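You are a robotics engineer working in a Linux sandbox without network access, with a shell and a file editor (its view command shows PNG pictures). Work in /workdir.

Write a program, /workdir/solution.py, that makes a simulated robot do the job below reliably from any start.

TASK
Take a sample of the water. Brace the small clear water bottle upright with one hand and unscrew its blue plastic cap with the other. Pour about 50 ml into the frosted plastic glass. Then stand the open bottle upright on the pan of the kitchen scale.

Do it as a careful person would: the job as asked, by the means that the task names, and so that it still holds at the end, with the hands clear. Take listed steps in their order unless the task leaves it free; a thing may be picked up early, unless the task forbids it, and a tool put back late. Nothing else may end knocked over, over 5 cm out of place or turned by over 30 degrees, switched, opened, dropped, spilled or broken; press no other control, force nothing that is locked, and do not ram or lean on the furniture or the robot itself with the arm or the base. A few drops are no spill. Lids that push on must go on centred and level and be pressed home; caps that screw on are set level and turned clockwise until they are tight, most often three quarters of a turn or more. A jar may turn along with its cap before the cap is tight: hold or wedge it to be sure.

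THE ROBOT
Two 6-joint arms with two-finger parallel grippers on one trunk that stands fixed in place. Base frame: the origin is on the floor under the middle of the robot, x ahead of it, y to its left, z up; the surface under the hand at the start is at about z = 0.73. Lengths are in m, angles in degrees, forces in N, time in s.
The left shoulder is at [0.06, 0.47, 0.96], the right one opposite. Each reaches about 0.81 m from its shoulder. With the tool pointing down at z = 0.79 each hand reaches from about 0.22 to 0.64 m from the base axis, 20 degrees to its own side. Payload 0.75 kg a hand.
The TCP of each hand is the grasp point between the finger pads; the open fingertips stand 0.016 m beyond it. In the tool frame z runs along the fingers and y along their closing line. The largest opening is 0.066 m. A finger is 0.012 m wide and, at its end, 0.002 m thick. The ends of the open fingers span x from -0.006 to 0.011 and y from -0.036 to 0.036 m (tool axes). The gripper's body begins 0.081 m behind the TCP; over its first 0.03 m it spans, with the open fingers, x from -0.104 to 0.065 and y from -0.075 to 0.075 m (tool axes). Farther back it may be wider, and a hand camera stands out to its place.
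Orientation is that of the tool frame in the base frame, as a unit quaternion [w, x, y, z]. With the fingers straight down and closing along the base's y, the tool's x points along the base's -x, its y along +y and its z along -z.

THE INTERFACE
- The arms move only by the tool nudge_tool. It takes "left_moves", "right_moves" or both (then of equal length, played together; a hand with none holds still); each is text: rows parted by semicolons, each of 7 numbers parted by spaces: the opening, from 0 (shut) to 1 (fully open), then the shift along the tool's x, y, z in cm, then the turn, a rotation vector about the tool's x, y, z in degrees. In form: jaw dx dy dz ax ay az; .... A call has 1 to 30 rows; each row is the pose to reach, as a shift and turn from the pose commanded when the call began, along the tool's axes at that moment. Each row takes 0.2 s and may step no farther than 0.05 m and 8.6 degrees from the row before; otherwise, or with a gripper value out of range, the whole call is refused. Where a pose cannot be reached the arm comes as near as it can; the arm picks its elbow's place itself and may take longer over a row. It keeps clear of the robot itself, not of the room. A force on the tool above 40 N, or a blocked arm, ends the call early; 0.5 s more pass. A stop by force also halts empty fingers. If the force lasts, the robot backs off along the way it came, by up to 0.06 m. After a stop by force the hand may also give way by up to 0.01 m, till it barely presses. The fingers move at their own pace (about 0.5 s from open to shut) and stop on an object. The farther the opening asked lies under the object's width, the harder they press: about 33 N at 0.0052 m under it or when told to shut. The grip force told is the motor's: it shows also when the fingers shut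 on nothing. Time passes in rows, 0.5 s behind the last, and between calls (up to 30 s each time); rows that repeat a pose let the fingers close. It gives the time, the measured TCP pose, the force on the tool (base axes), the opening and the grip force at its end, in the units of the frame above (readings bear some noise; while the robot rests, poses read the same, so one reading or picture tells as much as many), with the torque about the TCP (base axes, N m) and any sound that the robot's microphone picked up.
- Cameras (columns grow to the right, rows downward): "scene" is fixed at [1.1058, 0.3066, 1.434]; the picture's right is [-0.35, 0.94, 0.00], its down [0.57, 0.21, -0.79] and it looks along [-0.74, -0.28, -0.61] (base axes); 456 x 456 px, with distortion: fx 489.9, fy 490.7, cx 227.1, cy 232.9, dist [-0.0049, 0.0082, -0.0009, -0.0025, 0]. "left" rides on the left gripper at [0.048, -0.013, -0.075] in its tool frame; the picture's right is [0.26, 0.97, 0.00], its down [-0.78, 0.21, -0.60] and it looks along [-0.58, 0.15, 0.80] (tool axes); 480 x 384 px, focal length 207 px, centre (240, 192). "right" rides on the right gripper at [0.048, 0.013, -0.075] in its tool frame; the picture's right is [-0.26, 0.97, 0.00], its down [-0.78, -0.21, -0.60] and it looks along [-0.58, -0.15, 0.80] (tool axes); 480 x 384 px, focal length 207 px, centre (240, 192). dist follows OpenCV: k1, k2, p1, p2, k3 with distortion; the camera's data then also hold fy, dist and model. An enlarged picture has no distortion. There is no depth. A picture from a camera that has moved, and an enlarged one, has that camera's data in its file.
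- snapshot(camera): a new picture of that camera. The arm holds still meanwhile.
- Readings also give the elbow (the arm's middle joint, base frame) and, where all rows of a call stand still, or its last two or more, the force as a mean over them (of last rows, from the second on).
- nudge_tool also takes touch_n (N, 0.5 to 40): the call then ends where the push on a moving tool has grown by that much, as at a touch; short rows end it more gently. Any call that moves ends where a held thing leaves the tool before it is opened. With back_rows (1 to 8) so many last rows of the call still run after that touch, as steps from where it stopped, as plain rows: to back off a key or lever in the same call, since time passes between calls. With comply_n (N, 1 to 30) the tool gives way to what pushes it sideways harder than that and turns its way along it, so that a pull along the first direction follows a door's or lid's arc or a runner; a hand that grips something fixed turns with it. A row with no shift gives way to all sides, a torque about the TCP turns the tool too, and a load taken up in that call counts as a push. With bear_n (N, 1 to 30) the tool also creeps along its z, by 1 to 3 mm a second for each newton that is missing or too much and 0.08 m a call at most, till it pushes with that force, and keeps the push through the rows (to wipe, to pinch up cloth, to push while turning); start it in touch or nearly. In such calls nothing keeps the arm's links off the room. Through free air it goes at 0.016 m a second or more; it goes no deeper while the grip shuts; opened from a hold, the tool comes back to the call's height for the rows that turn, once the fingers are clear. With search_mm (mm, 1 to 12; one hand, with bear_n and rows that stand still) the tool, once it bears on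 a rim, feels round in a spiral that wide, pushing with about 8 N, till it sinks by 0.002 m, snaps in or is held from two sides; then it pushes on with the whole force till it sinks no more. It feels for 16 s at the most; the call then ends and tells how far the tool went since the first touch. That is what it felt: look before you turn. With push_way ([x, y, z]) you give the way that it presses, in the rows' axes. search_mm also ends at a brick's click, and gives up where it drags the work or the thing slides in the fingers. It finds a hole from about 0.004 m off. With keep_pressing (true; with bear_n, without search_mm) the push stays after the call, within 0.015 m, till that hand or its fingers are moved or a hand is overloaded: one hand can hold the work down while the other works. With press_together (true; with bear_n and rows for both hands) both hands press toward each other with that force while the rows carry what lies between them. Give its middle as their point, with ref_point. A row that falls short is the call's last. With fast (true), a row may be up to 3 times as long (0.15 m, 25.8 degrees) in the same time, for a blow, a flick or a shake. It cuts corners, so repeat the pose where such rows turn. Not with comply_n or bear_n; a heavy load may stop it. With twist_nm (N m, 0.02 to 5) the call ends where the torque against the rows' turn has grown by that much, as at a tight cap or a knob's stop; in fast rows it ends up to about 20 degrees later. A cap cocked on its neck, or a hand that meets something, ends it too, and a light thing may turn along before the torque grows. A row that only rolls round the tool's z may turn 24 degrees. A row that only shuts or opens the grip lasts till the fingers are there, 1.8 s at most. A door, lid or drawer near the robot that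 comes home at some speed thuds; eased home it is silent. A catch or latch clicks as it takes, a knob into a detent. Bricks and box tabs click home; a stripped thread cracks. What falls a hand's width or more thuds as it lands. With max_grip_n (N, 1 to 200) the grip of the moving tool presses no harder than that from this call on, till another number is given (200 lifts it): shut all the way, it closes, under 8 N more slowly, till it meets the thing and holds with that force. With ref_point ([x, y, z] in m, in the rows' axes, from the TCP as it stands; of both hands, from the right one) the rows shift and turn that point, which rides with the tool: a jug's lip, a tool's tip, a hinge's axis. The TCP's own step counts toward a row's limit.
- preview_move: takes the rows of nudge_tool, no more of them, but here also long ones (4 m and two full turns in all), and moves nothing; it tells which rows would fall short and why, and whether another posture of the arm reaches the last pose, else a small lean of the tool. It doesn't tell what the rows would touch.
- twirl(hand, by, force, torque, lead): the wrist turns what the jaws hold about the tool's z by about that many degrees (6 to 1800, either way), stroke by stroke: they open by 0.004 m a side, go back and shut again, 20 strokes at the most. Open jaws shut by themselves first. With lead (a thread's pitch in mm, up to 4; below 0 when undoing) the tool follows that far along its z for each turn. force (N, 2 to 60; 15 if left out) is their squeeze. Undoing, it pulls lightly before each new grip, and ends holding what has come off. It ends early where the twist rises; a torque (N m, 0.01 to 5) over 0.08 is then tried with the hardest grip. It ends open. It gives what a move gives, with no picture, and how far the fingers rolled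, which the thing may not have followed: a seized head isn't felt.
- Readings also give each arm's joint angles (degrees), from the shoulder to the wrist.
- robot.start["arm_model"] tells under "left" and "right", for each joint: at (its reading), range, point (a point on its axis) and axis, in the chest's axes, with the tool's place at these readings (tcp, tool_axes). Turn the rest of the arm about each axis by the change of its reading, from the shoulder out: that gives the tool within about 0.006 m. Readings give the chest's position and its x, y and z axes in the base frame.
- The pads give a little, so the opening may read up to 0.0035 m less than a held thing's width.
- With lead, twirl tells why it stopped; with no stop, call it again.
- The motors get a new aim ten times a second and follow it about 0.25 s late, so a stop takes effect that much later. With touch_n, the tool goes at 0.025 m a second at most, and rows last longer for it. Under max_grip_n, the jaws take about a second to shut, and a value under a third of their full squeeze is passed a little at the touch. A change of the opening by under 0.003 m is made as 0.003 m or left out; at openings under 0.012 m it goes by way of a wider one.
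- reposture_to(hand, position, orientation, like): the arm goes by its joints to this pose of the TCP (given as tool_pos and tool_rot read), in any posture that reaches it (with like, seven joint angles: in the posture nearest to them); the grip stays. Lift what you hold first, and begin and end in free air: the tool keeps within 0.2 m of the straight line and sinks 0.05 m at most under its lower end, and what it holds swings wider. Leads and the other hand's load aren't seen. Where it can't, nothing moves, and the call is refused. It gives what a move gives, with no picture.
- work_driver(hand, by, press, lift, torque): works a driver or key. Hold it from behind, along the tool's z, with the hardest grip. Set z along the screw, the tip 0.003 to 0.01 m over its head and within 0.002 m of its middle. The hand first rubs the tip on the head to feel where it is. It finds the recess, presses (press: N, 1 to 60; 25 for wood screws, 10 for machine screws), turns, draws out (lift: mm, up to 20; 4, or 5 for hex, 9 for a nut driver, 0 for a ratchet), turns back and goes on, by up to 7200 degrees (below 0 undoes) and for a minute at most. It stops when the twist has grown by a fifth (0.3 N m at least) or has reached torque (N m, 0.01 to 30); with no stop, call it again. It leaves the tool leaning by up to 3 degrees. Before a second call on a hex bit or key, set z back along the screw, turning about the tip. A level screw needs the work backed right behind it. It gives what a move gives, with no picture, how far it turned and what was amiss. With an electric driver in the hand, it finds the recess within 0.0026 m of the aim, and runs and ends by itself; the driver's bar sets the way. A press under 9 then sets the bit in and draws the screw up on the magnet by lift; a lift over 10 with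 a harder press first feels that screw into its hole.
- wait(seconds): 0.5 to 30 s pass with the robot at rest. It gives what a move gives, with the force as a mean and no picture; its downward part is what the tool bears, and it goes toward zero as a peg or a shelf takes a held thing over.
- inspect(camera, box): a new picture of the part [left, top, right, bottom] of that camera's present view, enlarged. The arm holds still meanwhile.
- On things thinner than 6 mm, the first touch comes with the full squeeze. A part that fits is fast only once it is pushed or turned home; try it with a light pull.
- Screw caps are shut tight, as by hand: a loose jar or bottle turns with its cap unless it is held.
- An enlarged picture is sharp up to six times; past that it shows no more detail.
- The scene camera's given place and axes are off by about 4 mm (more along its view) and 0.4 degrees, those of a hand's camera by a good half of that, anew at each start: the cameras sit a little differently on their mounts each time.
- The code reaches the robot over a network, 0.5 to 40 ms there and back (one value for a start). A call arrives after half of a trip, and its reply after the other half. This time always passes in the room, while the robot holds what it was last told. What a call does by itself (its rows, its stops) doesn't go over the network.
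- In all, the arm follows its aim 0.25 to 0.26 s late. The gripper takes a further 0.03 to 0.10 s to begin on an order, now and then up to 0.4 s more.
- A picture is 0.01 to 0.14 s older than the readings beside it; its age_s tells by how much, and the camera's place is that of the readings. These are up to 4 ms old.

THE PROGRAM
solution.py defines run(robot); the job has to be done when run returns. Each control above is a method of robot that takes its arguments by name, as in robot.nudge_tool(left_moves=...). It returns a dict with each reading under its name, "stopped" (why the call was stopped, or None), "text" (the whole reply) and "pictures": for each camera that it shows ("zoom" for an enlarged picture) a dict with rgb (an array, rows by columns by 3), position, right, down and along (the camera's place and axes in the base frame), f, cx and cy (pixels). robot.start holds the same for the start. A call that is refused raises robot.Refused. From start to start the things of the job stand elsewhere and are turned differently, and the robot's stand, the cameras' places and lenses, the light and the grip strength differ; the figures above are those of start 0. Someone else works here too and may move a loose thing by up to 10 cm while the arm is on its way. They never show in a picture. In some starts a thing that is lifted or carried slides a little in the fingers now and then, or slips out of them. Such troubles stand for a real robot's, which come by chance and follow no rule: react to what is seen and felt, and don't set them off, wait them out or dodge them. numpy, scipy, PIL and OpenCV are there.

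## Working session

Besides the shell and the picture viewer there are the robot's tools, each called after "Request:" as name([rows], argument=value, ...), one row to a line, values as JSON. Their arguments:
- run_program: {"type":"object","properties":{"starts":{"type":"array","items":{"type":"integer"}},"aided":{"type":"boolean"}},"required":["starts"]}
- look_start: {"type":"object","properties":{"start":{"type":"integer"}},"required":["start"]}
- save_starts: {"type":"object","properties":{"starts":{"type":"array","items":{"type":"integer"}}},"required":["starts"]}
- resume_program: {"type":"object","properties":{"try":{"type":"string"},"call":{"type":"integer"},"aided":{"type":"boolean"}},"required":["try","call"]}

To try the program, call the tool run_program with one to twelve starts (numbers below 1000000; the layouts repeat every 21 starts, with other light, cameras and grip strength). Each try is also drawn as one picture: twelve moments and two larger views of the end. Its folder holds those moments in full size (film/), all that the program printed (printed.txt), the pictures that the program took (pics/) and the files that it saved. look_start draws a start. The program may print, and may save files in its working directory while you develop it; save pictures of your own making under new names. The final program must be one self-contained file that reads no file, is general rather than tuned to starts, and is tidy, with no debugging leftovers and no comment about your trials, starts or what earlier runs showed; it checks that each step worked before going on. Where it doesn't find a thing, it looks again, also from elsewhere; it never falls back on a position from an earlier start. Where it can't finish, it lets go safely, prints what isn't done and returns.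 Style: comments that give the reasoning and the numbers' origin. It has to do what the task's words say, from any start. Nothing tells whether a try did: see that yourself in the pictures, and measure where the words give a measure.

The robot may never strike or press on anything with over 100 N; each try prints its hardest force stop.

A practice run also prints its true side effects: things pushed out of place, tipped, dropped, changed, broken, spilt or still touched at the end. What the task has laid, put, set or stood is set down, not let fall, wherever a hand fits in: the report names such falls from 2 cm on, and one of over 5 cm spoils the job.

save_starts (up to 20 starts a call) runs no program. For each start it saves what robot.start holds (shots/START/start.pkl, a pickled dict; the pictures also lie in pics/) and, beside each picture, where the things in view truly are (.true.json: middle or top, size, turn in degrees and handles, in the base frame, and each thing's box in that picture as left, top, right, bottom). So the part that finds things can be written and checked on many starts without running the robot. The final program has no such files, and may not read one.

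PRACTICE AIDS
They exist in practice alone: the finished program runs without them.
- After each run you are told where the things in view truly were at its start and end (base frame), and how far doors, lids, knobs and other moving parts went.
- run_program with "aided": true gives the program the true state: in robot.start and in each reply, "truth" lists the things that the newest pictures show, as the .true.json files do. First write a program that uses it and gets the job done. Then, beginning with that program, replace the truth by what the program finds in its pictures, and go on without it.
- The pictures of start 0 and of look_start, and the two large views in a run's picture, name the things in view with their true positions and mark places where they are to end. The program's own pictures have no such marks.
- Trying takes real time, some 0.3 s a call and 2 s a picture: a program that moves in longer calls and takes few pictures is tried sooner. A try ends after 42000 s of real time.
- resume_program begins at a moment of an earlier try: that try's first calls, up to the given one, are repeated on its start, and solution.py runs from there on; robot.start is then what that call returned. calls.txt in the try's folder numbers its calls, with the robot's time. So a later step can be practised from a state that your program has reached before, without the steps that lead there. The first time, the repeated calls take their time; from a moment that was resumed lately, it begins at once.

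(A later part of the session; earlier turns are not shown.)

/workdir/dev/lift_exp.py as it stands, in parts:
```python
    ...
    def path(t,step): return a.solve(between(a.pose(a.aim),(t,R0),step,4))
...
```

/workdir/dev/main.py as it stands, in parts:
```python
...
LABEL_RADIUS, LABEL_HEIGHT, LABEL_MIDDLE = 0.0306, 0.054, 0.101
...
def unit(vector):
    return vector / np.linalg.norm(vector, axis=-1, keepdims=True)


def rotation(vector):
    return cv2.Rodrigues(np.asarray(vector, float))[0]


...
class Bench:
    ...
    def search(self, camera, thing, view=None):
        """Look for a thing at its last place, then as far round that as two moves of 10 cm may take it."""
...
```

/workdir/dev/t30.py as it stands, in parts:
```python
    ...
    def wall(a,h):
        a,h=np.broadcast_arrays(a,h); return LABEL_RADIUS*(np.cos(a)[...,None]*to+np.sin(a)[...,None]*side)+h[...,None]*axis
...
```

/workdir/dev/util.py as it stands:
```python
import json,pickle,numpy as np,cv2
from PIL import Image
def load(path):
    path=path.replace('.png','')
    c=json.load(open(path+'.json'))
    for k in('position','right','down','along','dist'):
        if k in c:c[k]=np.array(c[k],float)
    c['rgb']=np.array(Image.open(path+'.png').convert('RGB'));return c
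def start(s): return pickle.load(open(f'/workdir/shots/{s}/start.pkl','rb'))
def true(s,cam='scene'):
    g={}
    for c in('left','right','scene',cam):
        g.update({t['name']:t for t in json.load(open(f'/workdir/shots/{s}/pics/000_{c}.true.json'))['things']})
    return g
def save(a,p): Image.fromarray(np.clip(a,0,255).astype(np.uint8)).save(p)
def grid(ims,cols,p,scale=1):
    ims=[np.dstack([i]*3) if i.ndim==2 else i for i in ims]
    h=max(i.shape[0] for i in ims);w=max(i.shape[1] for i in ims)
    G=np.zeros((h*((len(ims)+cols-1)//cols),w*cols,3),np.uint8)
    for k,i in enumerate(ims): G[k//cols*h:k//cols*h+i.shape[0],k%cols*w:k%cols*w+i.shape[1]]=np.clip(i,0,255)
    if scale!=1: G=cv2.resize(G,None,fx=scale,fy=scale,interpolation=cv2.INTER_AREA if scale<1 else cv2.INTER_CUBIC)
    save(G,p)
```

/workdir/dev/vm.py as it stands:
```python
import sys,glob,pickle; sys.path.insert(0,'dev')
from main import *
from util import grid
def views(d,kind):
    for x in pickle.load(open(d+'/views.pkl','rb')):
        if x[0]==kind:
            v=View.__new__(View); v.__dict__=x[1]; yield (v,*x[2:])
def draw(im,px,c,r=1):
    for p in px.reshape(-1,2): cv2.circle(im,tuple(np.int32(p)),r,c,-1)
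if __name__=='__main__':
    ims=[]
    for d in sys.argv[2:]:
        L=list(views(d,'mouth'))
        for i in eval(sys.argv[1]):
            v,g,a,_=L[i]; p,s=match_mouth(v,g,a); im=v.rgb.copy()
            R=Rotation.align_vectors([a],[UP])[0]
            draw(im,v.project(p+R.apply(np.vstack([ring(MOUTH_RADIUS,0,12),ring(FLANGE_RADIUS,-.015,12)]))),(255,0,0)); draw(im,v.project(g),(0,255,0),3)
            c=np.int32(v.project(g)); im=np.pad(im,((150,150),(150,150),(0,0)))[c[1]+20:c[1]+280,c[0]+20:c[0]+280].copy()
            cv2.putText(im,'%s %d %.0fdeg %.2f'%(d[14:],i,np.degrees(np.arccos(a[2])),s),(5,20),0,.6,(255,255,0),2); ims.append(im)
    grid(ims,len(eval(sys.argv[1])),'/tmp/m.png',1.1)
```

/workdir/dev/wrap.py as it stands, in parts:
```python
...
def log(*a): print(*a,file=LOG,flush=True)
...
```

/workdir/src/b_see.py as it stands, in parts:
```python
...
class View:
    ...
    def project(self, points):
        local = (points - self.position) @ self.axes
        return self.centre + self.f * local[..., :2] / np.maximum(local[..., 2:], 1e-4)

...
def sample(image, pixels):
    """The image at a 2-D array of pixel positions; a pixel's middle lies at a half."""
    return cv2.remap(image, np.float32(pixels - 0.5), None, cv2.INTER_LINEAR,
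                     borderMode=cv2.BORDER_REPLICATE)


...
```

View /tmp/m.png

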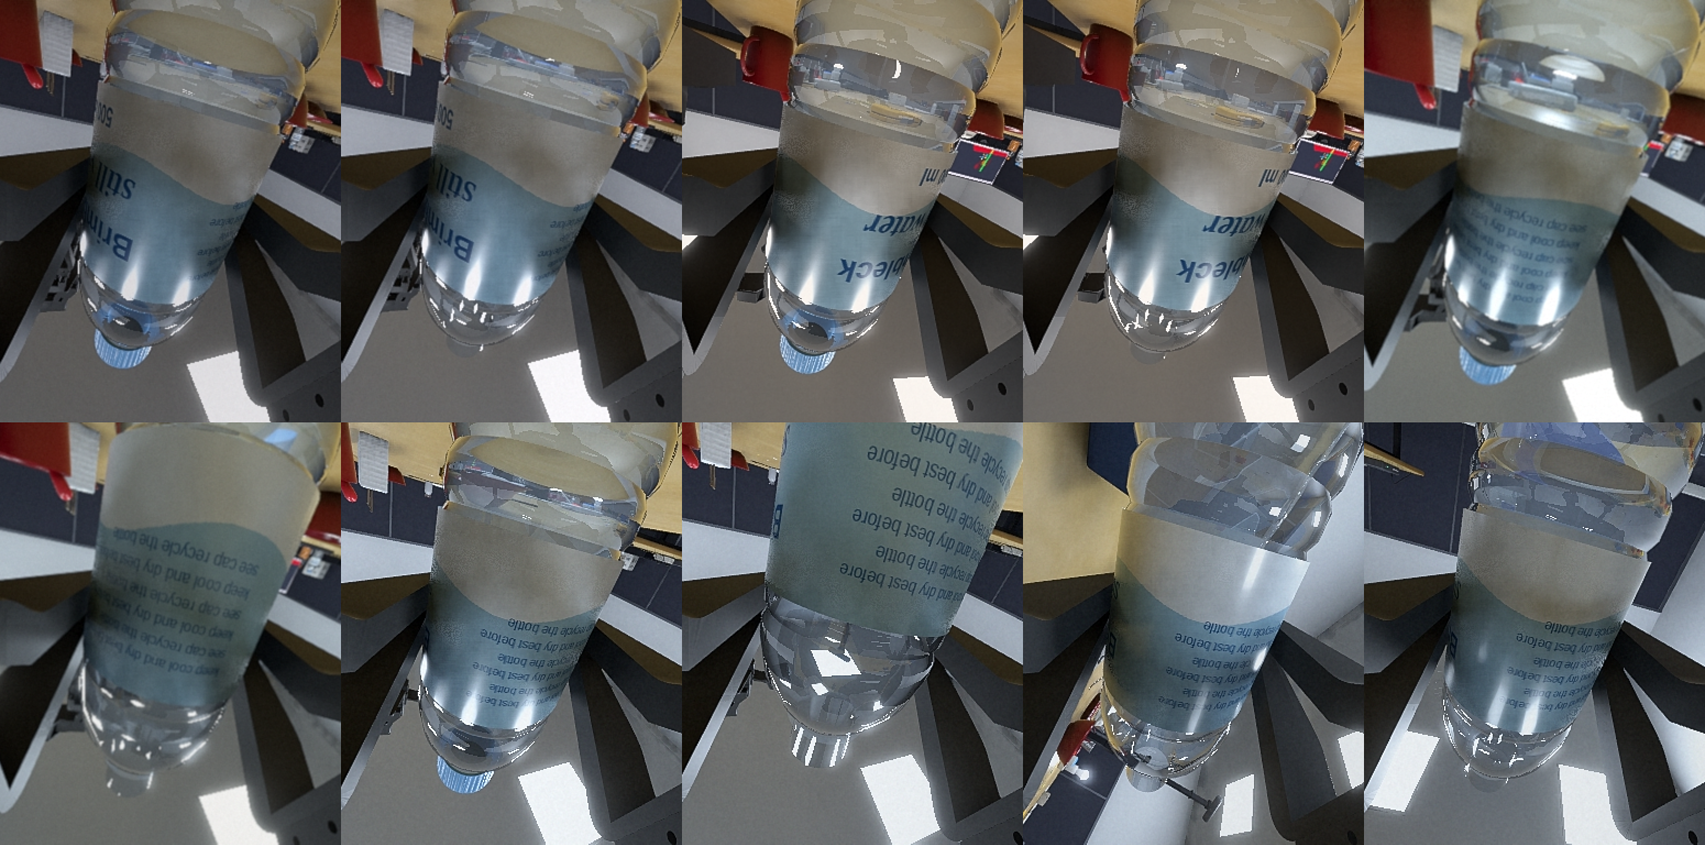

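```bash
cd /workdir; cat > dev/t31.py <<'E'
import sys,re; sys.path.insert(0,'dev')
from vm import *
np.set_printoptions(suppress=True,precision=1,linewidth=250)
P=dict(eps=.01,teal=1.0,ang=42,blur=1.0,prior=1.0,mar=.002,cell=.0005)
for a in sys.argv[2:]: k,v=a.split('='); P[k]=float(v)
class D:
    def __init__(s,v,middle,axis):
        c=s.c=P['cell']; s.middle,s.axis=middle,axis
        side=unit(np.cross(axis,v.position-middle)); s.H=np.arange(-.075,.045,c); A=np.arange(-np.radians(P['ang']+12),np.radians(P['ang']+12),c/LABEL_RADIUS)[:,None]
        s.wall=np.float32(s.H[:,None,None]*axis+LABEL_RADIUS*(np.cos(A)*np.cross(side,axis)+np.sin(A)*side))
        s.rows=np.abs(s.H)<LABEL_HEIGHT/2+P['mar']; s.m=int(np.radians(12)*LABEL_RADIUS/c)
        s.ref=s.feat(v,v.logs(),0,0)[s.rows][:,s.m:-s.m].copy(); s.state=(0,0)
    def feat(s,v,logs,dz,tip):
        px=v.project(s.middle+[0,0,dz]+s.wall@rotation([0,tip,0]).T); L=cv2.GaussianBlur(sample(logs,px),(0,0),P['blur'])
        g=cv2.Sobel(L,-1,1,0)+1j*cv2.Sobel(L,-1,0,1)
        grain=(g*g).sum(2); grain/=np.abs(grain)+P['eps']*10
        t=g[...,1]-g[...,0]; t=t/(np.abs(t)+.1)*P['teal']
        F=np.dstack([grain.real,grain.imag,t.real,t.imag])*(px[...,1:]>2)
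        return np.float32(F)
    def ev(s,v,logs,dz,tip):
        F=s.feat(v,logs,dz,tip); S=cv2.matchTemplate(F,s.ref,cv2.TM_CCORR_NORMED); i=np.unravel_index(np.argmax(S),S.shape)
        k0=np.argmax(s.rows); far=np.abs(np.arange(len(S))-i[0])*s.c>.003
        return S[i]-P['prior']*((dz/.01)**2+(tip/.2)**2)*.01,(k0-i[0])*s.c,S[far].max()
    def fit(s,v):
        logs=v.logs(); seen={}; best=s.state
        def val(k):
            if k not in seen: seen[k]=s.ev(v,logs,k[0]*.001,np.radians(k[1]*1.5))
            return seen[k][0]
        for st in(3,1):
            while True:
                n=max(((best[0]+a*st,best[1]+b*st) for a in(0,-1,1) for b in(0,-1,1)),key=val)
                if n==best: break
                best=n
        s.state=best; sc,slide,sec=seen[best]; ax=rotation([0,np.radians(best[1]*1.5),0])@s.axis
        sh=np.array([0,0,best[0]*.001])-slide*ax
        return sh[0]*1000,sh[2]*1000,best[1]*1.5,sc,sec,len(seen)
if __name__=='__main__':
  E=[]
  for d in sorted(glob.glob(sys.argv[1])):
    prev=None; H=[l for l in open(d+'/log.txt') if l.startswith('HELD')]; k=0; out=[]; last=None; t0=time.time()
    for v,m0,a0,t in views(d,'hold'):
        if prev is None or not np.allclose(prev,m0): prev=m0; h=D(v,m0,a0); out.append('\n  REF'); last=None; continue
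        r=h.fit(v); l=H[k]; k+=1
        m=re.search(r'change \[(.*?)\] \[(.*?)\]',l); sift=[float(x) for x in (m.group(1)+' '+m.group(2)).split()][:3] if m else None
        new=last is None or np.abs(np.array(r[:3])-last).max()>2.5 or r[3]-r[4]<.05
        if new: out.append('[%d] %.0f,%.0f,%.0f s%.2f/%.2f (%s t%s)'%(k,*r[:5],'-' if not sift else '%.0f,%.0f,%.0f'%tuple(sift),t['tilt'] if t and t['tilt']<25 else '')); last=np.array(r[:3])
        E.append(r)
    print(d,'%.2fs'%((time.time()-t0)/max(k,1)),' | '.join(out))
  E=np.array(E); print('score pct',np.percentile(E[:,3],[0,5,50])*100,'margin',np.percentile(E[:,3]-E[:,4],[0,5,50])*100)
E
python3 dev/t31.py 'runs/02[1279]_start*'; python3 dev/t31.py 'runs/023_start*'
```

```text
runs/021_start0 0.13s 
  REF | [1] 0,-2,2 s0.69/0.30 (0,-2,1 t1) | [4] -1,-1,-2 s0.38/0.15 (0,-2,0 t1)
runs/021_start1 0.13s 
  REF | [1] 0,-1,0 s0.71/0.14 (0,-2,1 t0) | [6] 3,-3,-6 s0.33/0.10 (4,-4,-6 t)
runs/021_start26 0.14s 
  REF | [1] 0,0,0 s0.91/0.33 (0,-0,0 t0)
runs/021_start7 0.13s 
  REF | [1] 0,0,0 s0.89/0.16 (0,-0,1 t0) | 
  REF | [3] 0,0,0 s0.99/0.21 (0,0,0 t0) | 
  REF | [5] 0,0,0 s0.98/0.22 (0,-0,0 t0) | 
  REF | [7] 0,0,0 s0.99/0.24 (0,-0,0 t0) | [8] 4,-1,-2 s0.53/0.20 (4,-1,-2 t1)
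runs/022_start1 0.13s 
  REF | [1] 0,0,0 s0.89/0.22 (-0,-0,-0 t0) | [17] 0,-1,-3 s0.42/0.12 (-0,-1,-3 t2)
runs/022_start2 0.16s 
  REF | [1] -0,-0,0 s0.88/0.44 (-0,0,0 t1) | [2] 28,4,-2 s0.28/0.13 (28,3,-2 t6) | 
  REF | [4] 0,0,0 s0.96/0.34 (0,-0,0 t1) | [5] 32,5,0 s0.16/0.09 (- t5) | [6] 32,6,-3 s0.16/0.10 (- t8) | [7] 31,6,-6 s0.20/0.15 (- t10) | [8] 28,7,-12 s0.18/0.13 (- t) | [9] 28,7,-12 s0.19/0.15 (- t) | [10] 36,4,2 s0.21/0.15 (- t) | [11] 41,6,2 s0.19/0.17 (- t) | [12] 41,6,2 s0.19/0.17 (- t) | [13] 35,7,4 s0.21/0.15 (- t) | [14] 33,6,-2 s0.21/0.16 (- t) | [15] 31,8,-6 s0.21/0.14 (- t) | [16] 32,7,-4 s0.19/0.15 (- t) | [17] 31,7,-8 s0.19/0.14 (- t) | [18] 34,7,2 s0.22/0.15 (- t) | [19] 31,6,-6 s0.20/0.14 (- t9)
runs/022_start26 0.13s 
  REF | [1] 0,-2,2 s0.67/0.37 (0,-2,1 t1) | [4] -1,-1,-2 s0.44/0.24 (0,-2,-0 t1)
runs/022_start7 0.14s 
  REF | [1] 0,0,0 s0.89/0.14 (0,-0,0 t1) | [2] -1,-0,-3 s0.78/0.14 (0,-0,-2 t2) | [4] 13,-1,-8 s0.31/0.15 (14,-2,-7 t7)
runs/027_start2 0.21s 
  REF | [1] 0,0,0 s0.91/0.37 (0,-0,0 t0) | [5] 4,-5,-2 s0.32/0.16 (2,-5,-5 t) | [8] 1,-4,-6 s0.32/0.15 (3,-5,-4 t) | [10] 4,-5,-2 s0.30/0.16 (3,-5,-4 t) | [31] 6,-5,-4 s0.29/0.18 (8,-6,-2 t2) | [32] 3,-6,-10 s0.23/0.14 (7,-4,-2 t3)
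runs/027_start4 0.12s 
  REF | [1] 0,0,0 s0.84/0.28 (-0,-0,-1 t1) | [2] 25,1,-4 s0.13/0.08 (28,1,1 t1) | [3] 25,1,-4 s0.13/0.08 (28,-1,1 t1) | 
  REF | [4] 0,0,0 s0.96/0.30 (-0,-0,-0 t0) | 
  REF | [7] 0,0,0 s0.96/0.25 (0,-0,0 t0) | [8] 3,-1,-3 s0.50/0.37 (3,-1,-2 t2) | 
  REF | [9] 0,0,0 s0.96/0.20 (0,-0,0 t0) | 
  REF | [12] 0,0,0 s0.96/0.31 (0,-0,0 t0) | 
  REF | [15] 0,0,0 s0.96/0.27 (-0,0,-0 t0) | [45] 4,-2,-3 s0.24/0.15 (5,-2,-2 t1) | [46] 8,-1,-3 s0.26/0.17 (-0,-2,-1 t1)
runs/027_start5 0.12s 
  REF | [1] 0,0,0 s0.86/0.34 (-0,-0,-0 t0) | [30] 0,-2,-4 s0.46/0.30 (1,-2,-3 t1) | [31] 5,-5,-3 s0.24/0.17 (5,-5,-4 t0)
runs/027_start6 0.13s 
  REF | [1] 0,-2,0 s0.62/0.25 (0,-2,-0 t1) | [2] 16,-1,-4 s0.31/0.15 (16,-1,-2 t1) | [3] 17,-1,-2 s0.31/0.16 (16,-1,-2 t1) | 
  REF | [4] 0,0,0 s0.96/0.25 (0,-0,0 t0) | [7] 1,-3,-3 s0.55/0.20 (2,-3,-3 t3) | [31] 3,-3,-6 s0.45/0.20 (4,-4,-6 t1)
runs/029_start10 0.11s 
  REF | [1] 1,-1,2 s0.86/0.28 (0,-0,0 t0) | [2] 0,-1,-2 s0.83/0.26 (0,-1,-1 t1)
runs/029_start11 0.12s 
  REF | [1] 0,0,0 s0.89/0.31 (-0,0,0 t0) | [5] 0,1,-4 s0.27/0.24 (-24,-3,2 t0) | [6] -7,-3,-3 s0.27/0.26 (-24,-5,-4 t3) | [7] -1,-2,-3 s0.27/0.26 (-24,-5,-4 t3) | [8] -16,-5,8 s0.25/0.13 (-24,-5,-3 t4) | [26] -16,-8,3 s0.24/0.10 (-24,-5,-3 t)
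runs/029_start13 0.12s 
  REF | [1] 0,0,0 s0.92/0.36 (0,-0,0 t0)
runs/029_start4 0.13s 
  REF | [1] -0,-0,0 s0.85/0.30 (0,-0,1 t0) | [2] 30,2,-8 s0.19/0.16 (29,2,-9 t8) | 
  REF | [4] 0,0,0 s0.97/0.32 (0,-0,-0 t0) | [7] 2,-4,-4 s0.22/0.18 (3,-4,-4 t3) | [11] 2,-4,-4 s0.20/0.15 (3,-4,-4 t) | [12] 2,-4,-4 s0.21/0.17 (-6,-6,-3 t) | [13] 2,-4,-4 s0.21/0.16 (-7,-6,-5 t) | [18] -6,-9,-12 s0.19/0.19 (4,-6,-11 t) | [19] 3,-5,-10 s0.19/0.17 (4,-6,-10 t3) | [20] 3,-6,-12 s0.19/0.18 (4,-6,-11 t1) | [21] 2,-5,-12 s0.19/0.16 (5,-6,-10 t1) | [22] 3,-5,-10 s0.19/0.15 (-12,-11,-6 t1) | [24] 3,-5,-10 s0.20/0.17 (-12,-11,-6 t3) | [25] 3,-5,-10 s0.20/0.17 (4,-6,-11 t3) | 
  REF | [26] 0,0,0 s0.97/0.28 (0,-0,0 t0)
runs/029_start8 0.14s 
  REF | [1] 0,0,2 s0.87/0.29 (0,-0,1 t1) | [3] -1,-1,6 s0.46/0.36 (-1,-1,7 t0) | [5] -5,-1,4 s0.35/0.33 (-5,-2,5 t0) | [6] -5,-1,4 s0.36/0.33 (-5,-1,6 t0) | [7] 1,0,-2 s0.34/0.26 (-8,-2,5 t0) | [10] -14,-4,-4 s0.40/0.27 (-13,-5,-3 t4) | [12] 2,-2,2 s0.31/0.24 (- t0)
runs/029_start9 0.13s 
  REF | [1] 0,0,0 s0.93/0.39 (0,-0,1 t0) | 
  REF | [4] 0,0,0 s0.97/0.37 (-0,0,-0 t1) | [7] 5,-3,-6 s0.33/0.30 (5,-3,-6 t3) | [8] 6,-3,-3 s0.31/0.20 (-4,-5,-5 t) | [12] 5,-3,-6 s0.27/0.19 (6,-3,-4 t) | [15] 4,-2,-6 s0.20/0.18 (7,-3,-4 t) | [16] 5,-3,-6 s0.22/0.18 (-4,-5,-5 t) | [17] 9,-2,-6 s0.22/0.16 (9,-3,-7 t) | [19] 10,-2,-4 s0.21/0.17 (11,-2,-2 t) | [36] 0,-4,-4 s0.30/0.26 (-0,-4,-5 t0) | [37] 9,-2,-6 s0.23/0.17 (2,-3,-1 t1)
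score pct [12.5 19.4 35.7] margin [ 0.3  4.4 22.7]
runs/023_start2 0.12s 
  REF | [1] -1,1,0 s0.82/0.44 (-0,0,1 t0) | [4] 2,-4,-4 s0.26/0.14 (4,-4,-1 t6) | [9] 5,-7,-6 s0.27/0.14 (5,-3,0 t)
runs/023_start3 0.13s 
  REF | [1] -1,1,0 s0.81/0.28 (-0,1,0 t0)
score pct [21.3 23.3 40.2] margin [ 8.1  9.5 24.9]
```

```bash
cd /workdir; ls; ls dev src; wc -l src/*; cat src/a_head.py src/f_water.py
```

```text
dev
pics
runs
shots
solution.py
src
start0
dev:
__pycache__
build.sh
cal.txt
ed.py
g.sh
hard.py
lib0.py
lib1.py
lift_exp.py
m0.png
m12.png
main.py
mont.py
pour0.py
state.pkl
summ.py
t1.py
t10.py
t11.py
t12.py
t13.py
t14.py
t15.py
t16.py
t17.py
t18.py
t19.py
t2.py
t20.py
t21.py
t22.py
t23.py
t24.py
t25.py
t26.py
t27.py
t3.py
t30.py
t31.py
t4.py
t5.py
t6.py
t7.py
t8.py
t9.py
util.py
v.png
v2.png
vg.py
vm.py
wrap.py

src:
a_head.py
b_see.py
c_arm.py
d_cal.py
e_bench.py
f_water.py
g_job.py
   88 src/a_head.py
  281 src/b_see.py
  230 src/c_arm.py
  144 src/d_cal.py
  226 src/e_bench.py
  192 src/f_water.py
  567 src/g_job.py
 1728 total
"""Take a water sample: open the bottle, pour 50 ml into the glass, stand the bottle on the scale.

The left hand braces, pours and sets down, because only it reaches both the glass and the scale.
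The right hand unscrews the cap and then lends its camera to watch the water rise. Lengths are in
m, volumes in ml, and angles in degrees except for joint angles and rotation vectors (radians).
"""
import collections
import contextlib
import copy
import itertools
import time

import cv2
import numpy as np
from scipy.optimize import least_squares
from scipy.spatial import cKDTree
from scipy.spatial.transform import Rotation

SAMPLE_ML = 50.0
TABLE = 0.73
UP = np.array([0.0, 0.0, 1.0])

# Sizes of the things, measured on the things themselves; heights count from each one's foot.
BOTTLE_RADIUS, BOTTLE_HEIGHT, MOUTH_RADIUS = 0.031, 0.192, 0.012
FLANGE_RADIUS, FLANGE_HEIGHT = 0.0159, 0.177  # the ring on the neck, under the cap
CAP_RADIUS, CAP_HEIGHT, CAP_MIDDLE = 0.015, 0.0155, 0.188
LABEL_RADIUS, LABEL_HEIGHT, LABEL_MIDDLE = 0.0306, 0.054, 0.101
GLASS_RIM_RADIUS, GLASS_FOOT_RADIUS, GLASS_HEIGHT = 0.0283, 0.0235, 0.0655
SCALE_WIDTH, SCALE_LENGTH, SCALE_HEIGHT = 0.17, 0.22, 0.018
PAN_SHIFT = 0.018  # the pan's middle lies this far from the scale's, away from the display

# The level at which each thing is sighted: the cap's middle, the glass's rim, the scale's top.
LEVEL = {"cap": TABLE + CAP_MIDDLE, "glass": TABLE + GLASS_HEIGHT, "scale": TABLE + SCALE_HEIGHT}

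# Middle and half size of the stretch of table that the hands can reach.
REACH_MIDDLE, REACH_HALF = np.array([0.5, 0.0]), np.array([0.33, 0.55])


class Unfinished(Exception):
    """A step failed for good."""


# ---------------------------------------------------------------------------------- geometry

def unit(vector):
    return vector / np.linalg.norm(vector, axis=-1, keepdims=True)


def rotation(vector):
    return cv2.Rodrigues(np.asarray(vector, float))[0]


def rotation_vector(matrix):
    return Rotation.from_matrix(matrix).as_rotvec()


def heading(azimuth):
    """The level unit vector that points this many degrees left of straight ahead."""
    return np.array([np.cos(np.radians(azimuth)), np.sin(np.radians(azimuth)), 0.0])


def azimuth_of(vector):
    return np.degrees(np.arctan2(vector[1], vector[0]))


def tool_axes(azimuth, pitch):
    """A tool that points along a heading, pitched down, with its closing line level."""
    y = heading(azimuth + 90)
    z = heading(azimuth) * np.cos(np.radians(pitch)) - UP * np.sin(np.radians(pitch))
    return np.column_stack([np.cross(y, z), y, z])


def ring(radius, height=0.0, count=48):
    angles = np.linspace(0, 2 * np.pi, count, endpoint=False)
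    return np.column_stack([radius * np.cos(angles), radius * np.sin(angles), np.full(count, height)])


def level_grid(middle, half, height, cell):
    """Points on a level plane, indexed [along x, along y]."""
    half = np.broadcast_to(half, 2)
    x, y = (np.arange(middle[i] - half[i], middle[i] + half[i], cell) for i in (0, 1))
    return np.stack(np.broadcast_arrays(x[:, None], y[None, :], height), axis=-1)


def gap_on_table(a, b):
    return np.linalg.norm((a - b)[..., :2], axis=-1)


# ---------------------------------------------------------------------------------- the held bottle

class Hold:
    """Where the bottle sits in the left hand, in the tool's axes, followed by the print on its label.

    Between the pads it can only slide along x and z, tip about y, and spin.
    """

    HEIGHTS = np.arange(-0.05, 0.04, 0.0002)  # from the label's middle, as far as the camera shows
    SINKING = np.array([0.85, 1.05, -0.023])  # how the band seems to sink with the slides, and with a radian of tip

    def __init__(self, bench, foot):
        self.bench, self.gap, self.firm = bench, bench.left.gap, True
        self.change, self.mouth_trim = np.zeros(3), np.zeros(3)
        place, axes = bench.left.pose()
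        self.foot, self.axis = (foot - place) @ axes, UP @ axes
        self.first_axis, self.middle = self.axis, self.foot + LABEL_MIDDLE * self.axis
        # The wall that faces the camera, unrolled, so that letters keep their shape as they slide.
        side = unit(np.cross(self.axis, bench.left.eye - self.middle))
        angles = np.radians(np.arange(-62, 62, 0.4))[:, None]
        self.wall = self.HEIGHTS[:, None, None] * self.axis + LABEL_RADIUS * (
            np.cos(angles) * np.cross(side, self.axis) + np.sin(angles) * side)
        view = self.look()
        marks, traits = self.marks_in(view)
        printed = np.abs(marks @ self.axis) < LABEL_HEIGHT / 2 - 0.002
        self.marks, self.traits, self.band = marks[printed], traits[printed], self.band_in(view)

    def look(self):
        """A picture of the left camera, placed in the tool's axes."""
        view = self.bench.snapshot("left")
        place, axes = self.bench.left.pose(view.joints)
        view.position, view.axes = (view.position - place) @ axes, axes.T @ view.axes
        return view

    def marks_in(self, view):
        """Small marks on the unrolled wall and their looks. The blue print shows best in red."""
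        red = sample(view.logs()[..., 0], view.project(self.middle + self.wall))
        ink = np.uint8(np.clip(128 + 250 * (red - cv2.GaussianBlur(red, (0, 0), 14)), 0, 255))
        keys, traits = cv2.SIFT_create(contrastThreshold=0.01).detectAndCompute(ink, None)
        return sample(self.wall, np.array([[key.pt for key in keys]]) + 0.5)[0], traits

    def band_in(self, view):
        """The height of the middle of the label's teal band, which shows on its plain side too."""
        logs = sample(view.logs(), view.project(self.middle + self.wall[:, 80:-80]))  # the middle 60 degrees
        teal = np.percentile(logs[..., 1] - logs[..., 0], 75, axis=1)  # between the glints
        teal = np.minimum(teal, np.percentile(teal, 72))  # the letters are bluer still
        run = np.cumsum(teal - (teal.max() + np.median(teal[-25:])) / 2)  # against the clear shoulder above it
        top = np.argmax(run - np.minimum.accumulate(run))
        return (self.HEIGHTS[top] + self.HEIGHTS[np.argmin(run[:top + 1])]) / 2

    def measure(self, view):
        """Slide along x and z, tip and spin since the grip; None if too few marks are found again."""
        marks, traits = self.marks_in(view)
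        pairs = [(best.queryIdx, best.trainIdx) for best, second in cv2.BFMatcher().knnMatch(self.traits, traits, 2)
                 if best.distance < 0.8 * second.distance]
        if len(pairs) < 8:
            return None
        before, now = self.marks[np.array(pairs)[:, 0]], marks[np.array(pairs)[:, 1]]
        shifts = now - before
        agree = max(np.linalg.norm(shifts[:, None] - shifts, axis=-1) < 0.004, key=np.sum)
        if agree.sum() < 8:
            return None

        def misses(change):
            turned = before[agree] @ (rotation([0, change[2], 0]) @ rotation(change[3] * self.first_axis)).T
            pixels = view.project(self.middle + [change[0], 0, change[1]] + turned)
            # What the marks leave open is drawn toward no change: a pixel counts as 3 mm or 3 degrees.
            return np.append(pixels - view.project(self.middle + now[agree]), change[1:] / [0.003, 0.05, 0.2])

        return least_squares(misses, [np.median(shifts[agree, 0]), 0, 0, 0], x_scale=[1e-3, 1e-3, 0.03, 0.03],
                             loss="cauchy").x

    def update(self):
        """Look at the seat. Small slides leave it firm; from 15 mm on the pads come near the shoulder."""
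        gap, view = self.bench.left.gap, self.look()
        sunk, change = self.band - self.band_in(view), self.measure(view)
        if gap < self.gap - 0.004:
            # The pads have come onto the shoulder, which begins 30 mm above them, or onto the neck.
            self.change = np.array([np.interp(gap, (2 * MOUTH_RADIUS, self.gap), (0.06, 0.025)), 0.0, 0.0])
        elif change is not None and abs(change[:3] @ self.SINKING - sunk) < 0.005:
            self.change = change[:3]
        else:  # the band does not bear the marks out, and by itself tells only of a slide
            self.change[0] += sunk - self.change @ self.SINKING
        self.firm = np.hypot(*self.change[:2]) < 0.015 and abs(self.change[2]) < np.radians(10)
        self.axis = rotation([0, self.change[2], 0]) @ self.first_axis
        self.foot = self.middle + [self.change[0], 0, self.change[1]] - LABEL_MIDDLE * self.axis

    def mouth(self):
        return self.foot + BOTTLE_HEIGHT * self.axis + self.mouth_trim

    def sight_mouth(self):
        """Put the mouth where the right camera sees it, or else leave that to the label.

        The label, which the grip squashes, tells little of a tip, and 6 degrees move the mouth by 1 cm.
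        """
        place, axes = self.bench.left.pose()
        mouth = place + axes @ self.mouth()
        view = self.bench.close_up("right", mouth, 0.055)
        seen, score = (mouth, 0.0) if view is None else match_mouth(view, mouth, axes @ self.axis)
        if score > 0.28:
            # The likeliest shift onto that line of sight: the label may be 8 mm off along x and z, the hand 2 mm.
            spread, across = np.array([0.008, 0.002, 0.008]), np.cross(np.eye(3), unit(seen - view.position) @ axes)
            miss = (seen - mouth) @ axes + self.mouth_trim
            self.mouth_trim = spread * np.linalg.lstsq(across * spread, across @ miss, rcond=1e-6)[0]


# ---------------------------------------------------------------------------------- the water

# The glass's floor and its printed marks: ml, and height above its foot.
MARK_ML, MARK_HEIGHT = (0, 20, 40, 60, 80, 100), (0.002, 0.0148, 0.0266, 0.0377, 0.0481, 0.0579)
THIN_STREAM = 7.0  # ml a second in a stream that just shows


class Gauge:
    """Reads the water on the glass's far wall, which the right camera sees through the opening.

    Water turns whatever is behind it bluer, by 0.2 to 0.3 in log colour, while shade and exposure
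    leave the ratio of blue to red alone. So each picture is compared with one of the dry glass.
    """

    HEIGHTS = np.arange(0.002, 0.054, 0.0005)

    def __init__(self, bench):
        self.bench, self.volume = bench, 0.0
        # The dry pictures are renewed as the bottle comes near; the oldest is from before any drop.
        self.dry, self.readings = collections.deque(maxlen=4), []
        self.rim = self.wall = self.open = self.latest = self.still = None

    def aim(self):
        """Take up the glass from where the right camera is now."""
        self.rim = self.bench.where("glass")
        eye = self.bench.outlook("right").position - self.rim
        heights, angles = self.HEIGHTS[:, None], np.radians(azimuth_of(-eye) + np.arange(-56, 57, 2))
        radius = np.interp(heights, (0, GLASS_HEIGHT), (GLASS_FOOT_RADIUS, GLASS_RIM_RADIUS)) - 0.0007
        self.wall = np.stack(np.broadcast_arrays(
            radius * np.cos(angles), radius * np.sin(angles), heights - GLASS_HEIGHT), axis=-1)
        at_rim = self.wall + (eye - self.wall) * self.wall[..., 2:] / (self.wall[..., 2:] - eye[2])
        self.open = np.linalg.norm(at_rim, axis=-1) < GLASS_RIM_RADIUS - 0.002
        if self.volume < 5:
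            self.dry.clear()
            self.dry.append(self.look()[0])
        self.still = None

    def look(self):
        """How blue the far wall is, and the time of that picture."""
        for _ in range(2):
            view = self.bench.close_up("right", self.rim - UP * 0.02, 0.055)
            taken = self.bench.now - view.age
            rim, share = fit_glass(view, self.rim)
            if share > 0.45 and gap_on_table(rim, self.bench.where("glass")) < 0.012:
                self.rim, logs = rim, sample(view.logs(1.0), view.project(rim + self.wall))
                return logs[..., 2] - logs[..., 0], taken
        raise Interrupted("the glass has moved or is hidden")

    def measure(self):
        """Note the ml in the glass; tells whether a stream runs into it."""
        self.latest, taken = self.look()
        rows = self.open.sum(axis=1) >= 12

        def changed_since(earlier):
            return ((np.abs(self.latest - earlier) > 0.07) & self.open)[rows].sum(axis=1)

        # The stream wets up to a third of a row; the waves' middle is where 60% of it are wet.
        top = np.argmax(np.cumsum(np.append(0, changed_since(self.dry[0]) / self.open[rows].sum(axis=1) - 0.6)))
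        self.volume = np.interp(self.HEIGHTS[rows][top - 1], MARK_HEIGHT, MARK_ML) if top else 0.0
        # Drops that an earlier pour has left on the wall are no stream.
        above = changed_since(self.dry[0] if self.still is None else self.still)[top + 8:]
        running = len(above) < 3 or np.percentile(above, 30) >= 3
        self.readings.append((taken, self.volume))
        if self.volume < 3 and not running:
            self.dry.append(self.latest)
        return running

    def read(self):
        """The ml in the glass and the ml a second that come; medians over 1.6 s pass over waves and glints."""
        running, now = self.measure(), self.bench.now
        recent = [reading for reading in self.readings if reading[0] > now - 1.6]
        flow = np.median([(late[1] - early[1]) / (late[0] - early[0]) for early, late in
                          itertools.combinations(recent, 2) if late[0] > early[0] + 0.4] or [0.0])
        volume = np.median([volume + flow * (now - taken) for taken, volume in recent[-3:]])
        return volume, max(flow, running * (THIN_STREAM if len(recent) < 4 else 1.0))

    def at_rest(self):
        """The ml in the glass once the waves have died down."""
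        self.readings.clear()
        for seconds in (0.8, 0.2, 0.2):
            self.bench.pause(seconds)
            self.measure()
        self.still = self.latest
        return np.median(np.array(self.readings)[:, 1])
```

```bash
cd /workdir; cat dev/t31.py; cat dev/wrap.py; cat dev/build.sh
```

```text
import sys,re; sys.path.insert(0,'dev')
from vm import *
np.set_printoptions(suppress=True,precision=1,linewidth=250)
P=dict(eps=.01,teal=1.0,ang=42,blur=1.0,prior=1.0,mar=.002,cell=.0005)
for a in sys.argv[2:]: k,v=a.split('='); P[k]=float(v)
class D:
    def __init__(s,v,middle,axis):
        c=s.c=P['cell']; s.middle,s.axis=middle,axis
        side=unit(np.cross(axis,v.position-middle)); s.H=np.arange(-.075,.045,c); A=np.arange(-np.radians(P['ang']+12),np.radians(P['ang']+12),c/LABEL_RADIUS)[:,None]
        s.wall=np.float32(s.H[:,None,None]*axis+LABEL_RADIUS*(np.cos(A)*np.cross(side,axis)+np.sin(A)*side))
        s.rows=np.abs(s.H)<LABEL_HEIGHT/2+P['mar']; s.m=int(np.radians(12)*LABEL_RADIUS/c)
        s.ref=s.feat(v,v.logs(),0,0)[s.rows][:,s.m:-s.m].copy(); s.state=(0,0)
    def feat(s,v,logs,dz,tip):
        px=v.project(s.middle+[0,0,dz]+s.wall@rotation([0,tip,0]).T); L=cv2.GaussianBlur(sample(logs,px),(0,0),P['blur'])
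        g=cv2.Sobel(L,-1,1,0)+1j*cv2.Sobel(L,-1,0,1)
        grain=(g*g).sum(2); grain/=np.abs(grain)+P['eps']*10
        t=g[...,1]-g[...,0]; t=t/(np.abs(t)+.1)*P['teal']
        F=np.dstack([grain.real,grain.imag,t.real,t.imag])*(px[...,1:]>2)
        return np.float32(F)
    def ev(s,v,logs,dz,tip):
        F=s.feat(v,logs,dz,tip); S=cv2.matchTemplate(F,s.ref,cv2.TM_CCORR_NORMED); i=np.unravel_index(np.argmax(S),S.shape)
        k0=np.argmax(s.rows); far=np.abs(np.arange(len(S))-i[0])*s.c>.003
        return S[i]-P['prior']*((dz/.01)**2+(tip/.2)**2)*.01,(k0-i[0])*s.c,S[far].max()
    def fit(s,v):
        logs=v.logs(); seen={}; best=s.state
        def val(k):
            if k not in seen: seen[k]=s.ev(v,logs,k[0]*.001,np.radians(k[1]*1.5))
            return seen[k][0]
        for st in(3,1):
            while True:
                n=max(((best[0]+a*st,best[1]+b*st) for a in(0,-1,1) for b in(0,-1,1)),key=val)
                if n==best: break
                best=n
        s.state=best; sc,slide,sec=seen[best]; ax=rotation([0,np.radians(best[1]*1.5),0])@s.axis
        sh=np.array([0,0,best[0]*.001])-slide*ax
        return sh[0]*1000,sh[2]*1000,best[1]*1.5,sc,sec,len(seen)
if __name__=='__main__':
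  E=[]
  for d in sorted(glob.glob(sys.argv[1])):
    prev=None; H=[l for l in open(d+'/log.txt') if l.startswith('HELD')]; k=0; out=[]; last=None; t0=time.time()
    for v,m0,a0,t in views(d,'hold'):
        if prev is None or not np.allclose(prev,m0): prev=m0; h=D(v,m0,a0); out.append('\n  REF'); last=None; continue
        r=h.fit(v); l=H[k]; k+=1
        m=re.search(r'change \[(.*?)\] \[(.*?)\]',l); sift=[float(x) for x in (m.group(1)+' '+m.group(2)).split()][:3] if m else None
        new=last is None or np.abs(np.array(r[:3])-last).max()>2.5 or r[3]-r[4]<.05
        if new: out.append('[%d] %.0f,%.0f,%.0f s%.2f/%.2f (%s t%s)'%(k,*r[:5],'-' if not sift else '%.0f,%.0f,%.0f'%tuple(sift),t['tilt'] if t and t['tilt']<25 else '')); last=np.array(r[:3])
        E.append(r)
    print(d,'%.2fs'%((time.time()-t0)/max(k,1)),' | '.join(out))
  E=np.array(E); print('score pct',np.percentile(E[:,3],[0,5,50])*100,'margin',np.percentile(E[:,3]-E[:,4],[0,5,50])*100)

# ======================= development only =======================
import pickle, traceback, sys
np.set_printoptions(suppress=True,precision=4,linewidth=220)
DEV={'truth':{}, 'views':[], 'job':None}
LOG=open('log.txt','w')
def log(*a): print(*a,file=LOG,flush=True)
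def mm(v): return np.round(np.asarray(v)*1000,1)
_call=Bench.call
def call(self,control,**k):
    r=_call(self,control,**k); DEV['n']=DEV.get('n',0)+1; 
    if 'time_s' in r: DEV['last']=r
    for t in r.get('truth',[]) or []: DEV['truth'][t['name']]=dict(t,time=round(self.now,1))
    t=[l for l in r['text'].split('\n') if l and not l.startswith(('time_s','left_','right_','chest','left joints allow','right joints allow'))]
    if t and control not in('snapshot','inspect'): log('   TEXT',DEV['n'],t)
    return r
Bench.call=call
def true_of(thing):
    g=DEV['truth']
    try:
        if thing=='glass': return np.array(g['frosted plastic glass']['centre'])+[0,0,.0325]
        if thing=='scale': return np.array(g['kitchen scale pan']['top'])
        return np.array(g['still water bottle']['centre'])+[0,0,.092]
    except KeyError: return np.full(3,np.nan)
_sight=Bench.sight
def sight(self,camera,thing,near=None,half=0.05):
    n=len(self.calibration.state); r=_sight(self,camera,thing,near,half); c=self.calibration
    log(f"#{DEV['n']} t={self.now:.1f} sight {camera} {thing} {r}",*( ['NEW' if len(c.state)>n else '','miss',np.round(np.linalg.norm(c.weigh(c.sightings[-1])[0]),1),'err',mm(self.where(thing)-true_of(thing))] if r else []))
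    return r
Bench.sight=sight
def traced(cls,name,arm=False):
    f=getattr(cls,name)
    def g(self,*a,**k):
        b=self if isinstance(self,Bench) else self.bench
        if not arm: log(f"#{DEV.get('n')} t={b.now:.1f} >> {name}",*[getattr(x,'side',x) for x in a if not isinstance(x,(View,FreeTable))])
        try: r=f(self,*a,**k)
        except Unfinished as e: log('   RAISE',name,e); raise
        except Exception: log(traceback.format_exc()); raise
        if arm:
            log(f"#{DEV.get('n')} t={b.now:.1f}   {self.side[0]}.{name} at {mm(self.pose()[0]).round()} off {mm(self.off_aim())} dq {np.degrees(self.joints-self.aim).round(1)} sag {np.degrees(self.sag).round(1)} gap {self.gap} F {DEV['last'][self.side+'_contact_force']} q {np.degrees(self.joints).round()}")
        else:
            t=DEV['truth'].get('still water bottle',{})
            log(f"#{DEV.get('n')} t={b.now:.1f} << {name}",r,'bottle',t.get('centre'),t.get('yaw'),t.get('tilt'),'@',t.get('time'))
        return r
    setattr(cls,name,g)
for n in('move','settle','sink','grip','release','glide','swing'): traced(Arm,n,True)
for n in('survey','locate'): traced(Bench,n)
for n in('work_spot','take_cap','move_bottle','grip_bottle','close_on_bottle','unscrew','lay_cap_down','lift','put_back','set_down','plan_pour','pour','stand_on_scale','give_up'): traced(Job,n)
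_fl=fit_label
def fit_label(view,guess):
    r=_fl(view,guess); t=DEV['truth'].get('still water bottle',{}); log('LABEL',DEV['n'],mm(r[0]-guess),'in cam',mm((r[0]-guess)@view.axes),round(r[1],2)); DEV['views'].append(('label',view,guess,r)); return r
_play=Arm.play
def play(self,path,free=True):
    b=self.joints; s=self.sag.copy()
    try: _play(self,path,free)
    finally: DEV.setdefault('plays',[]).append((self.side,b,np.array(path),s,self.way.copy(),self.joints,free,self.gap))
Arm.play=play
_look=Hold.look
def look(self):
    v=_look(self); DEV['views'].append(('hold',v,self.middle,self.first_axis,DEV['truth'].get('still water bottle'))); return v
Hold.look=look
_upd=Hold.update; _meas=Hold.measure
def measure(self,view):
    DEV['m']=r=_meas(self,view); DEV['sunk']=self.band-self.band_in(view); return r
Hold.measure=measure
def update(self):
    DEV['m']=None; _upd(self); t=DEV['truth'].get('still water bottle'); m=DEV['m']
    p,R=self.bench.left.pose(); mid=p+R@(self.foot+.096*self.axis); a=R@self.axis
    log('HELD #',DEV['n'],'gap',self.bench.left.gap,'marks',len(self.marks),'band',mm(DEV['sunk']),'firm' if self.firm else 'SLIPPED','change',*([None] if m is None else [mm(m[:2]),np.degrees(m[2:]).round(1)]),*(['true-believed in tool',mm((np.array(t['centre'])-mid)@R),'tilt',t['tilt'],'believed',np.degrees(np.arccos(min(1,a[2]))).round(1)] if t else []))
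Hold.update=update
_mm=match_mouth
def match_mouth(view,guess,axis):
    t0=time.process_time(); r=_mm(view,guess,axis); DEV['mouth']=(r[1],time.process_time()-t0); DEV['views'].append(('mouth',view,guess,axis,r)); return r
_sm=Hold.sight_mouth
def sm(self):
    r=_sm(self); a=self.bench.left; m=self.mouth(); (p,R),(p2,R2)=a.pose(),a.pose(a.aim)
    log('MOUTH #',DEV['n'],r,'score %.2f cpu %.2f'%DEV['mouth'],'trim',mm(self.mouth_trim),'mouth in tool',mm(m),'lag',mm(p+R@m-p2-R2@m)); return r
Hold.sight_mouth=sm
_gl=Gauge.look
def gl(self):
    r=_gl(self); j=DEV['job']; p,R=j.left.pose(); DEV['views'].append(('gauge',DEV['zoom'],self.rim,p+R@j.hold.mouth(),R@j.hold.axis,r[1])); return r
Gauge.look=gl
_cu=Bench.close_up
def close_up(self,camera,point,half):
    v=_cu(self,camera,point,half); DEV['zoom']=v; return v
Bench.close_up=close_up
_rd=Gauge.read; _ar=Gauge.at_rest; _gm=Gauge.measure
def gm(self):
    DEV['run']=r=_gm(self); return r
Gauge.measure=gm
def rd(self):
    r=_rd(self); j=DEV['job']; DEV['tilt']=np.degrees(np.arccos((j.left.pose()[1]@j.hold.axis)[2]))
    log('GAUGE #%d t=%.2f tilt %.1f V %.1f run %d fit %.1f flow %.1f'%(DEV['n'],self.bench.now,DEV['tilt'],self.volume,DEV['run'],*r)); DEV['read']=r; return r
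Gauge.read=rd
def ar(self):
    r=_ar(self); log('REST',round(r,1),np.round(np.array(self.readings)[:,1],1),'after',np.round(DEV['read'],1),'lag %.2f'%((r-DEV['read'][0])/max(DEV['read'][1],.1)),'tilt %.1f'%DEV['tilt'])
    cv2.imwrite('rest.png',DEV['zoom'].rgb[...,::-1]); return r
Gauge.at_rest=ar
_ji=Job.__init__
def ji(self,robot): _ji(self,robot); DEV['job']=self
Job.__init__=ji
_run=run
def run(robot):
    for t in robot.start.get('truth',[]) or []: DEV['truth'][t['name']]=t
    try: _run(robot)
    finally:
        pickle.dump([(t,v.__dict__,*r) for t,v,*r in DEV['views']],open('views.pkl','wb')); pickle.dump(DEV.get('plays'),open('plays.pkl','wb'))
#!/bin/bash
cd /workdir; cat src/[a-y]_*.py > dev/main.py; cat dev/main.py "$@" > solution.py
```

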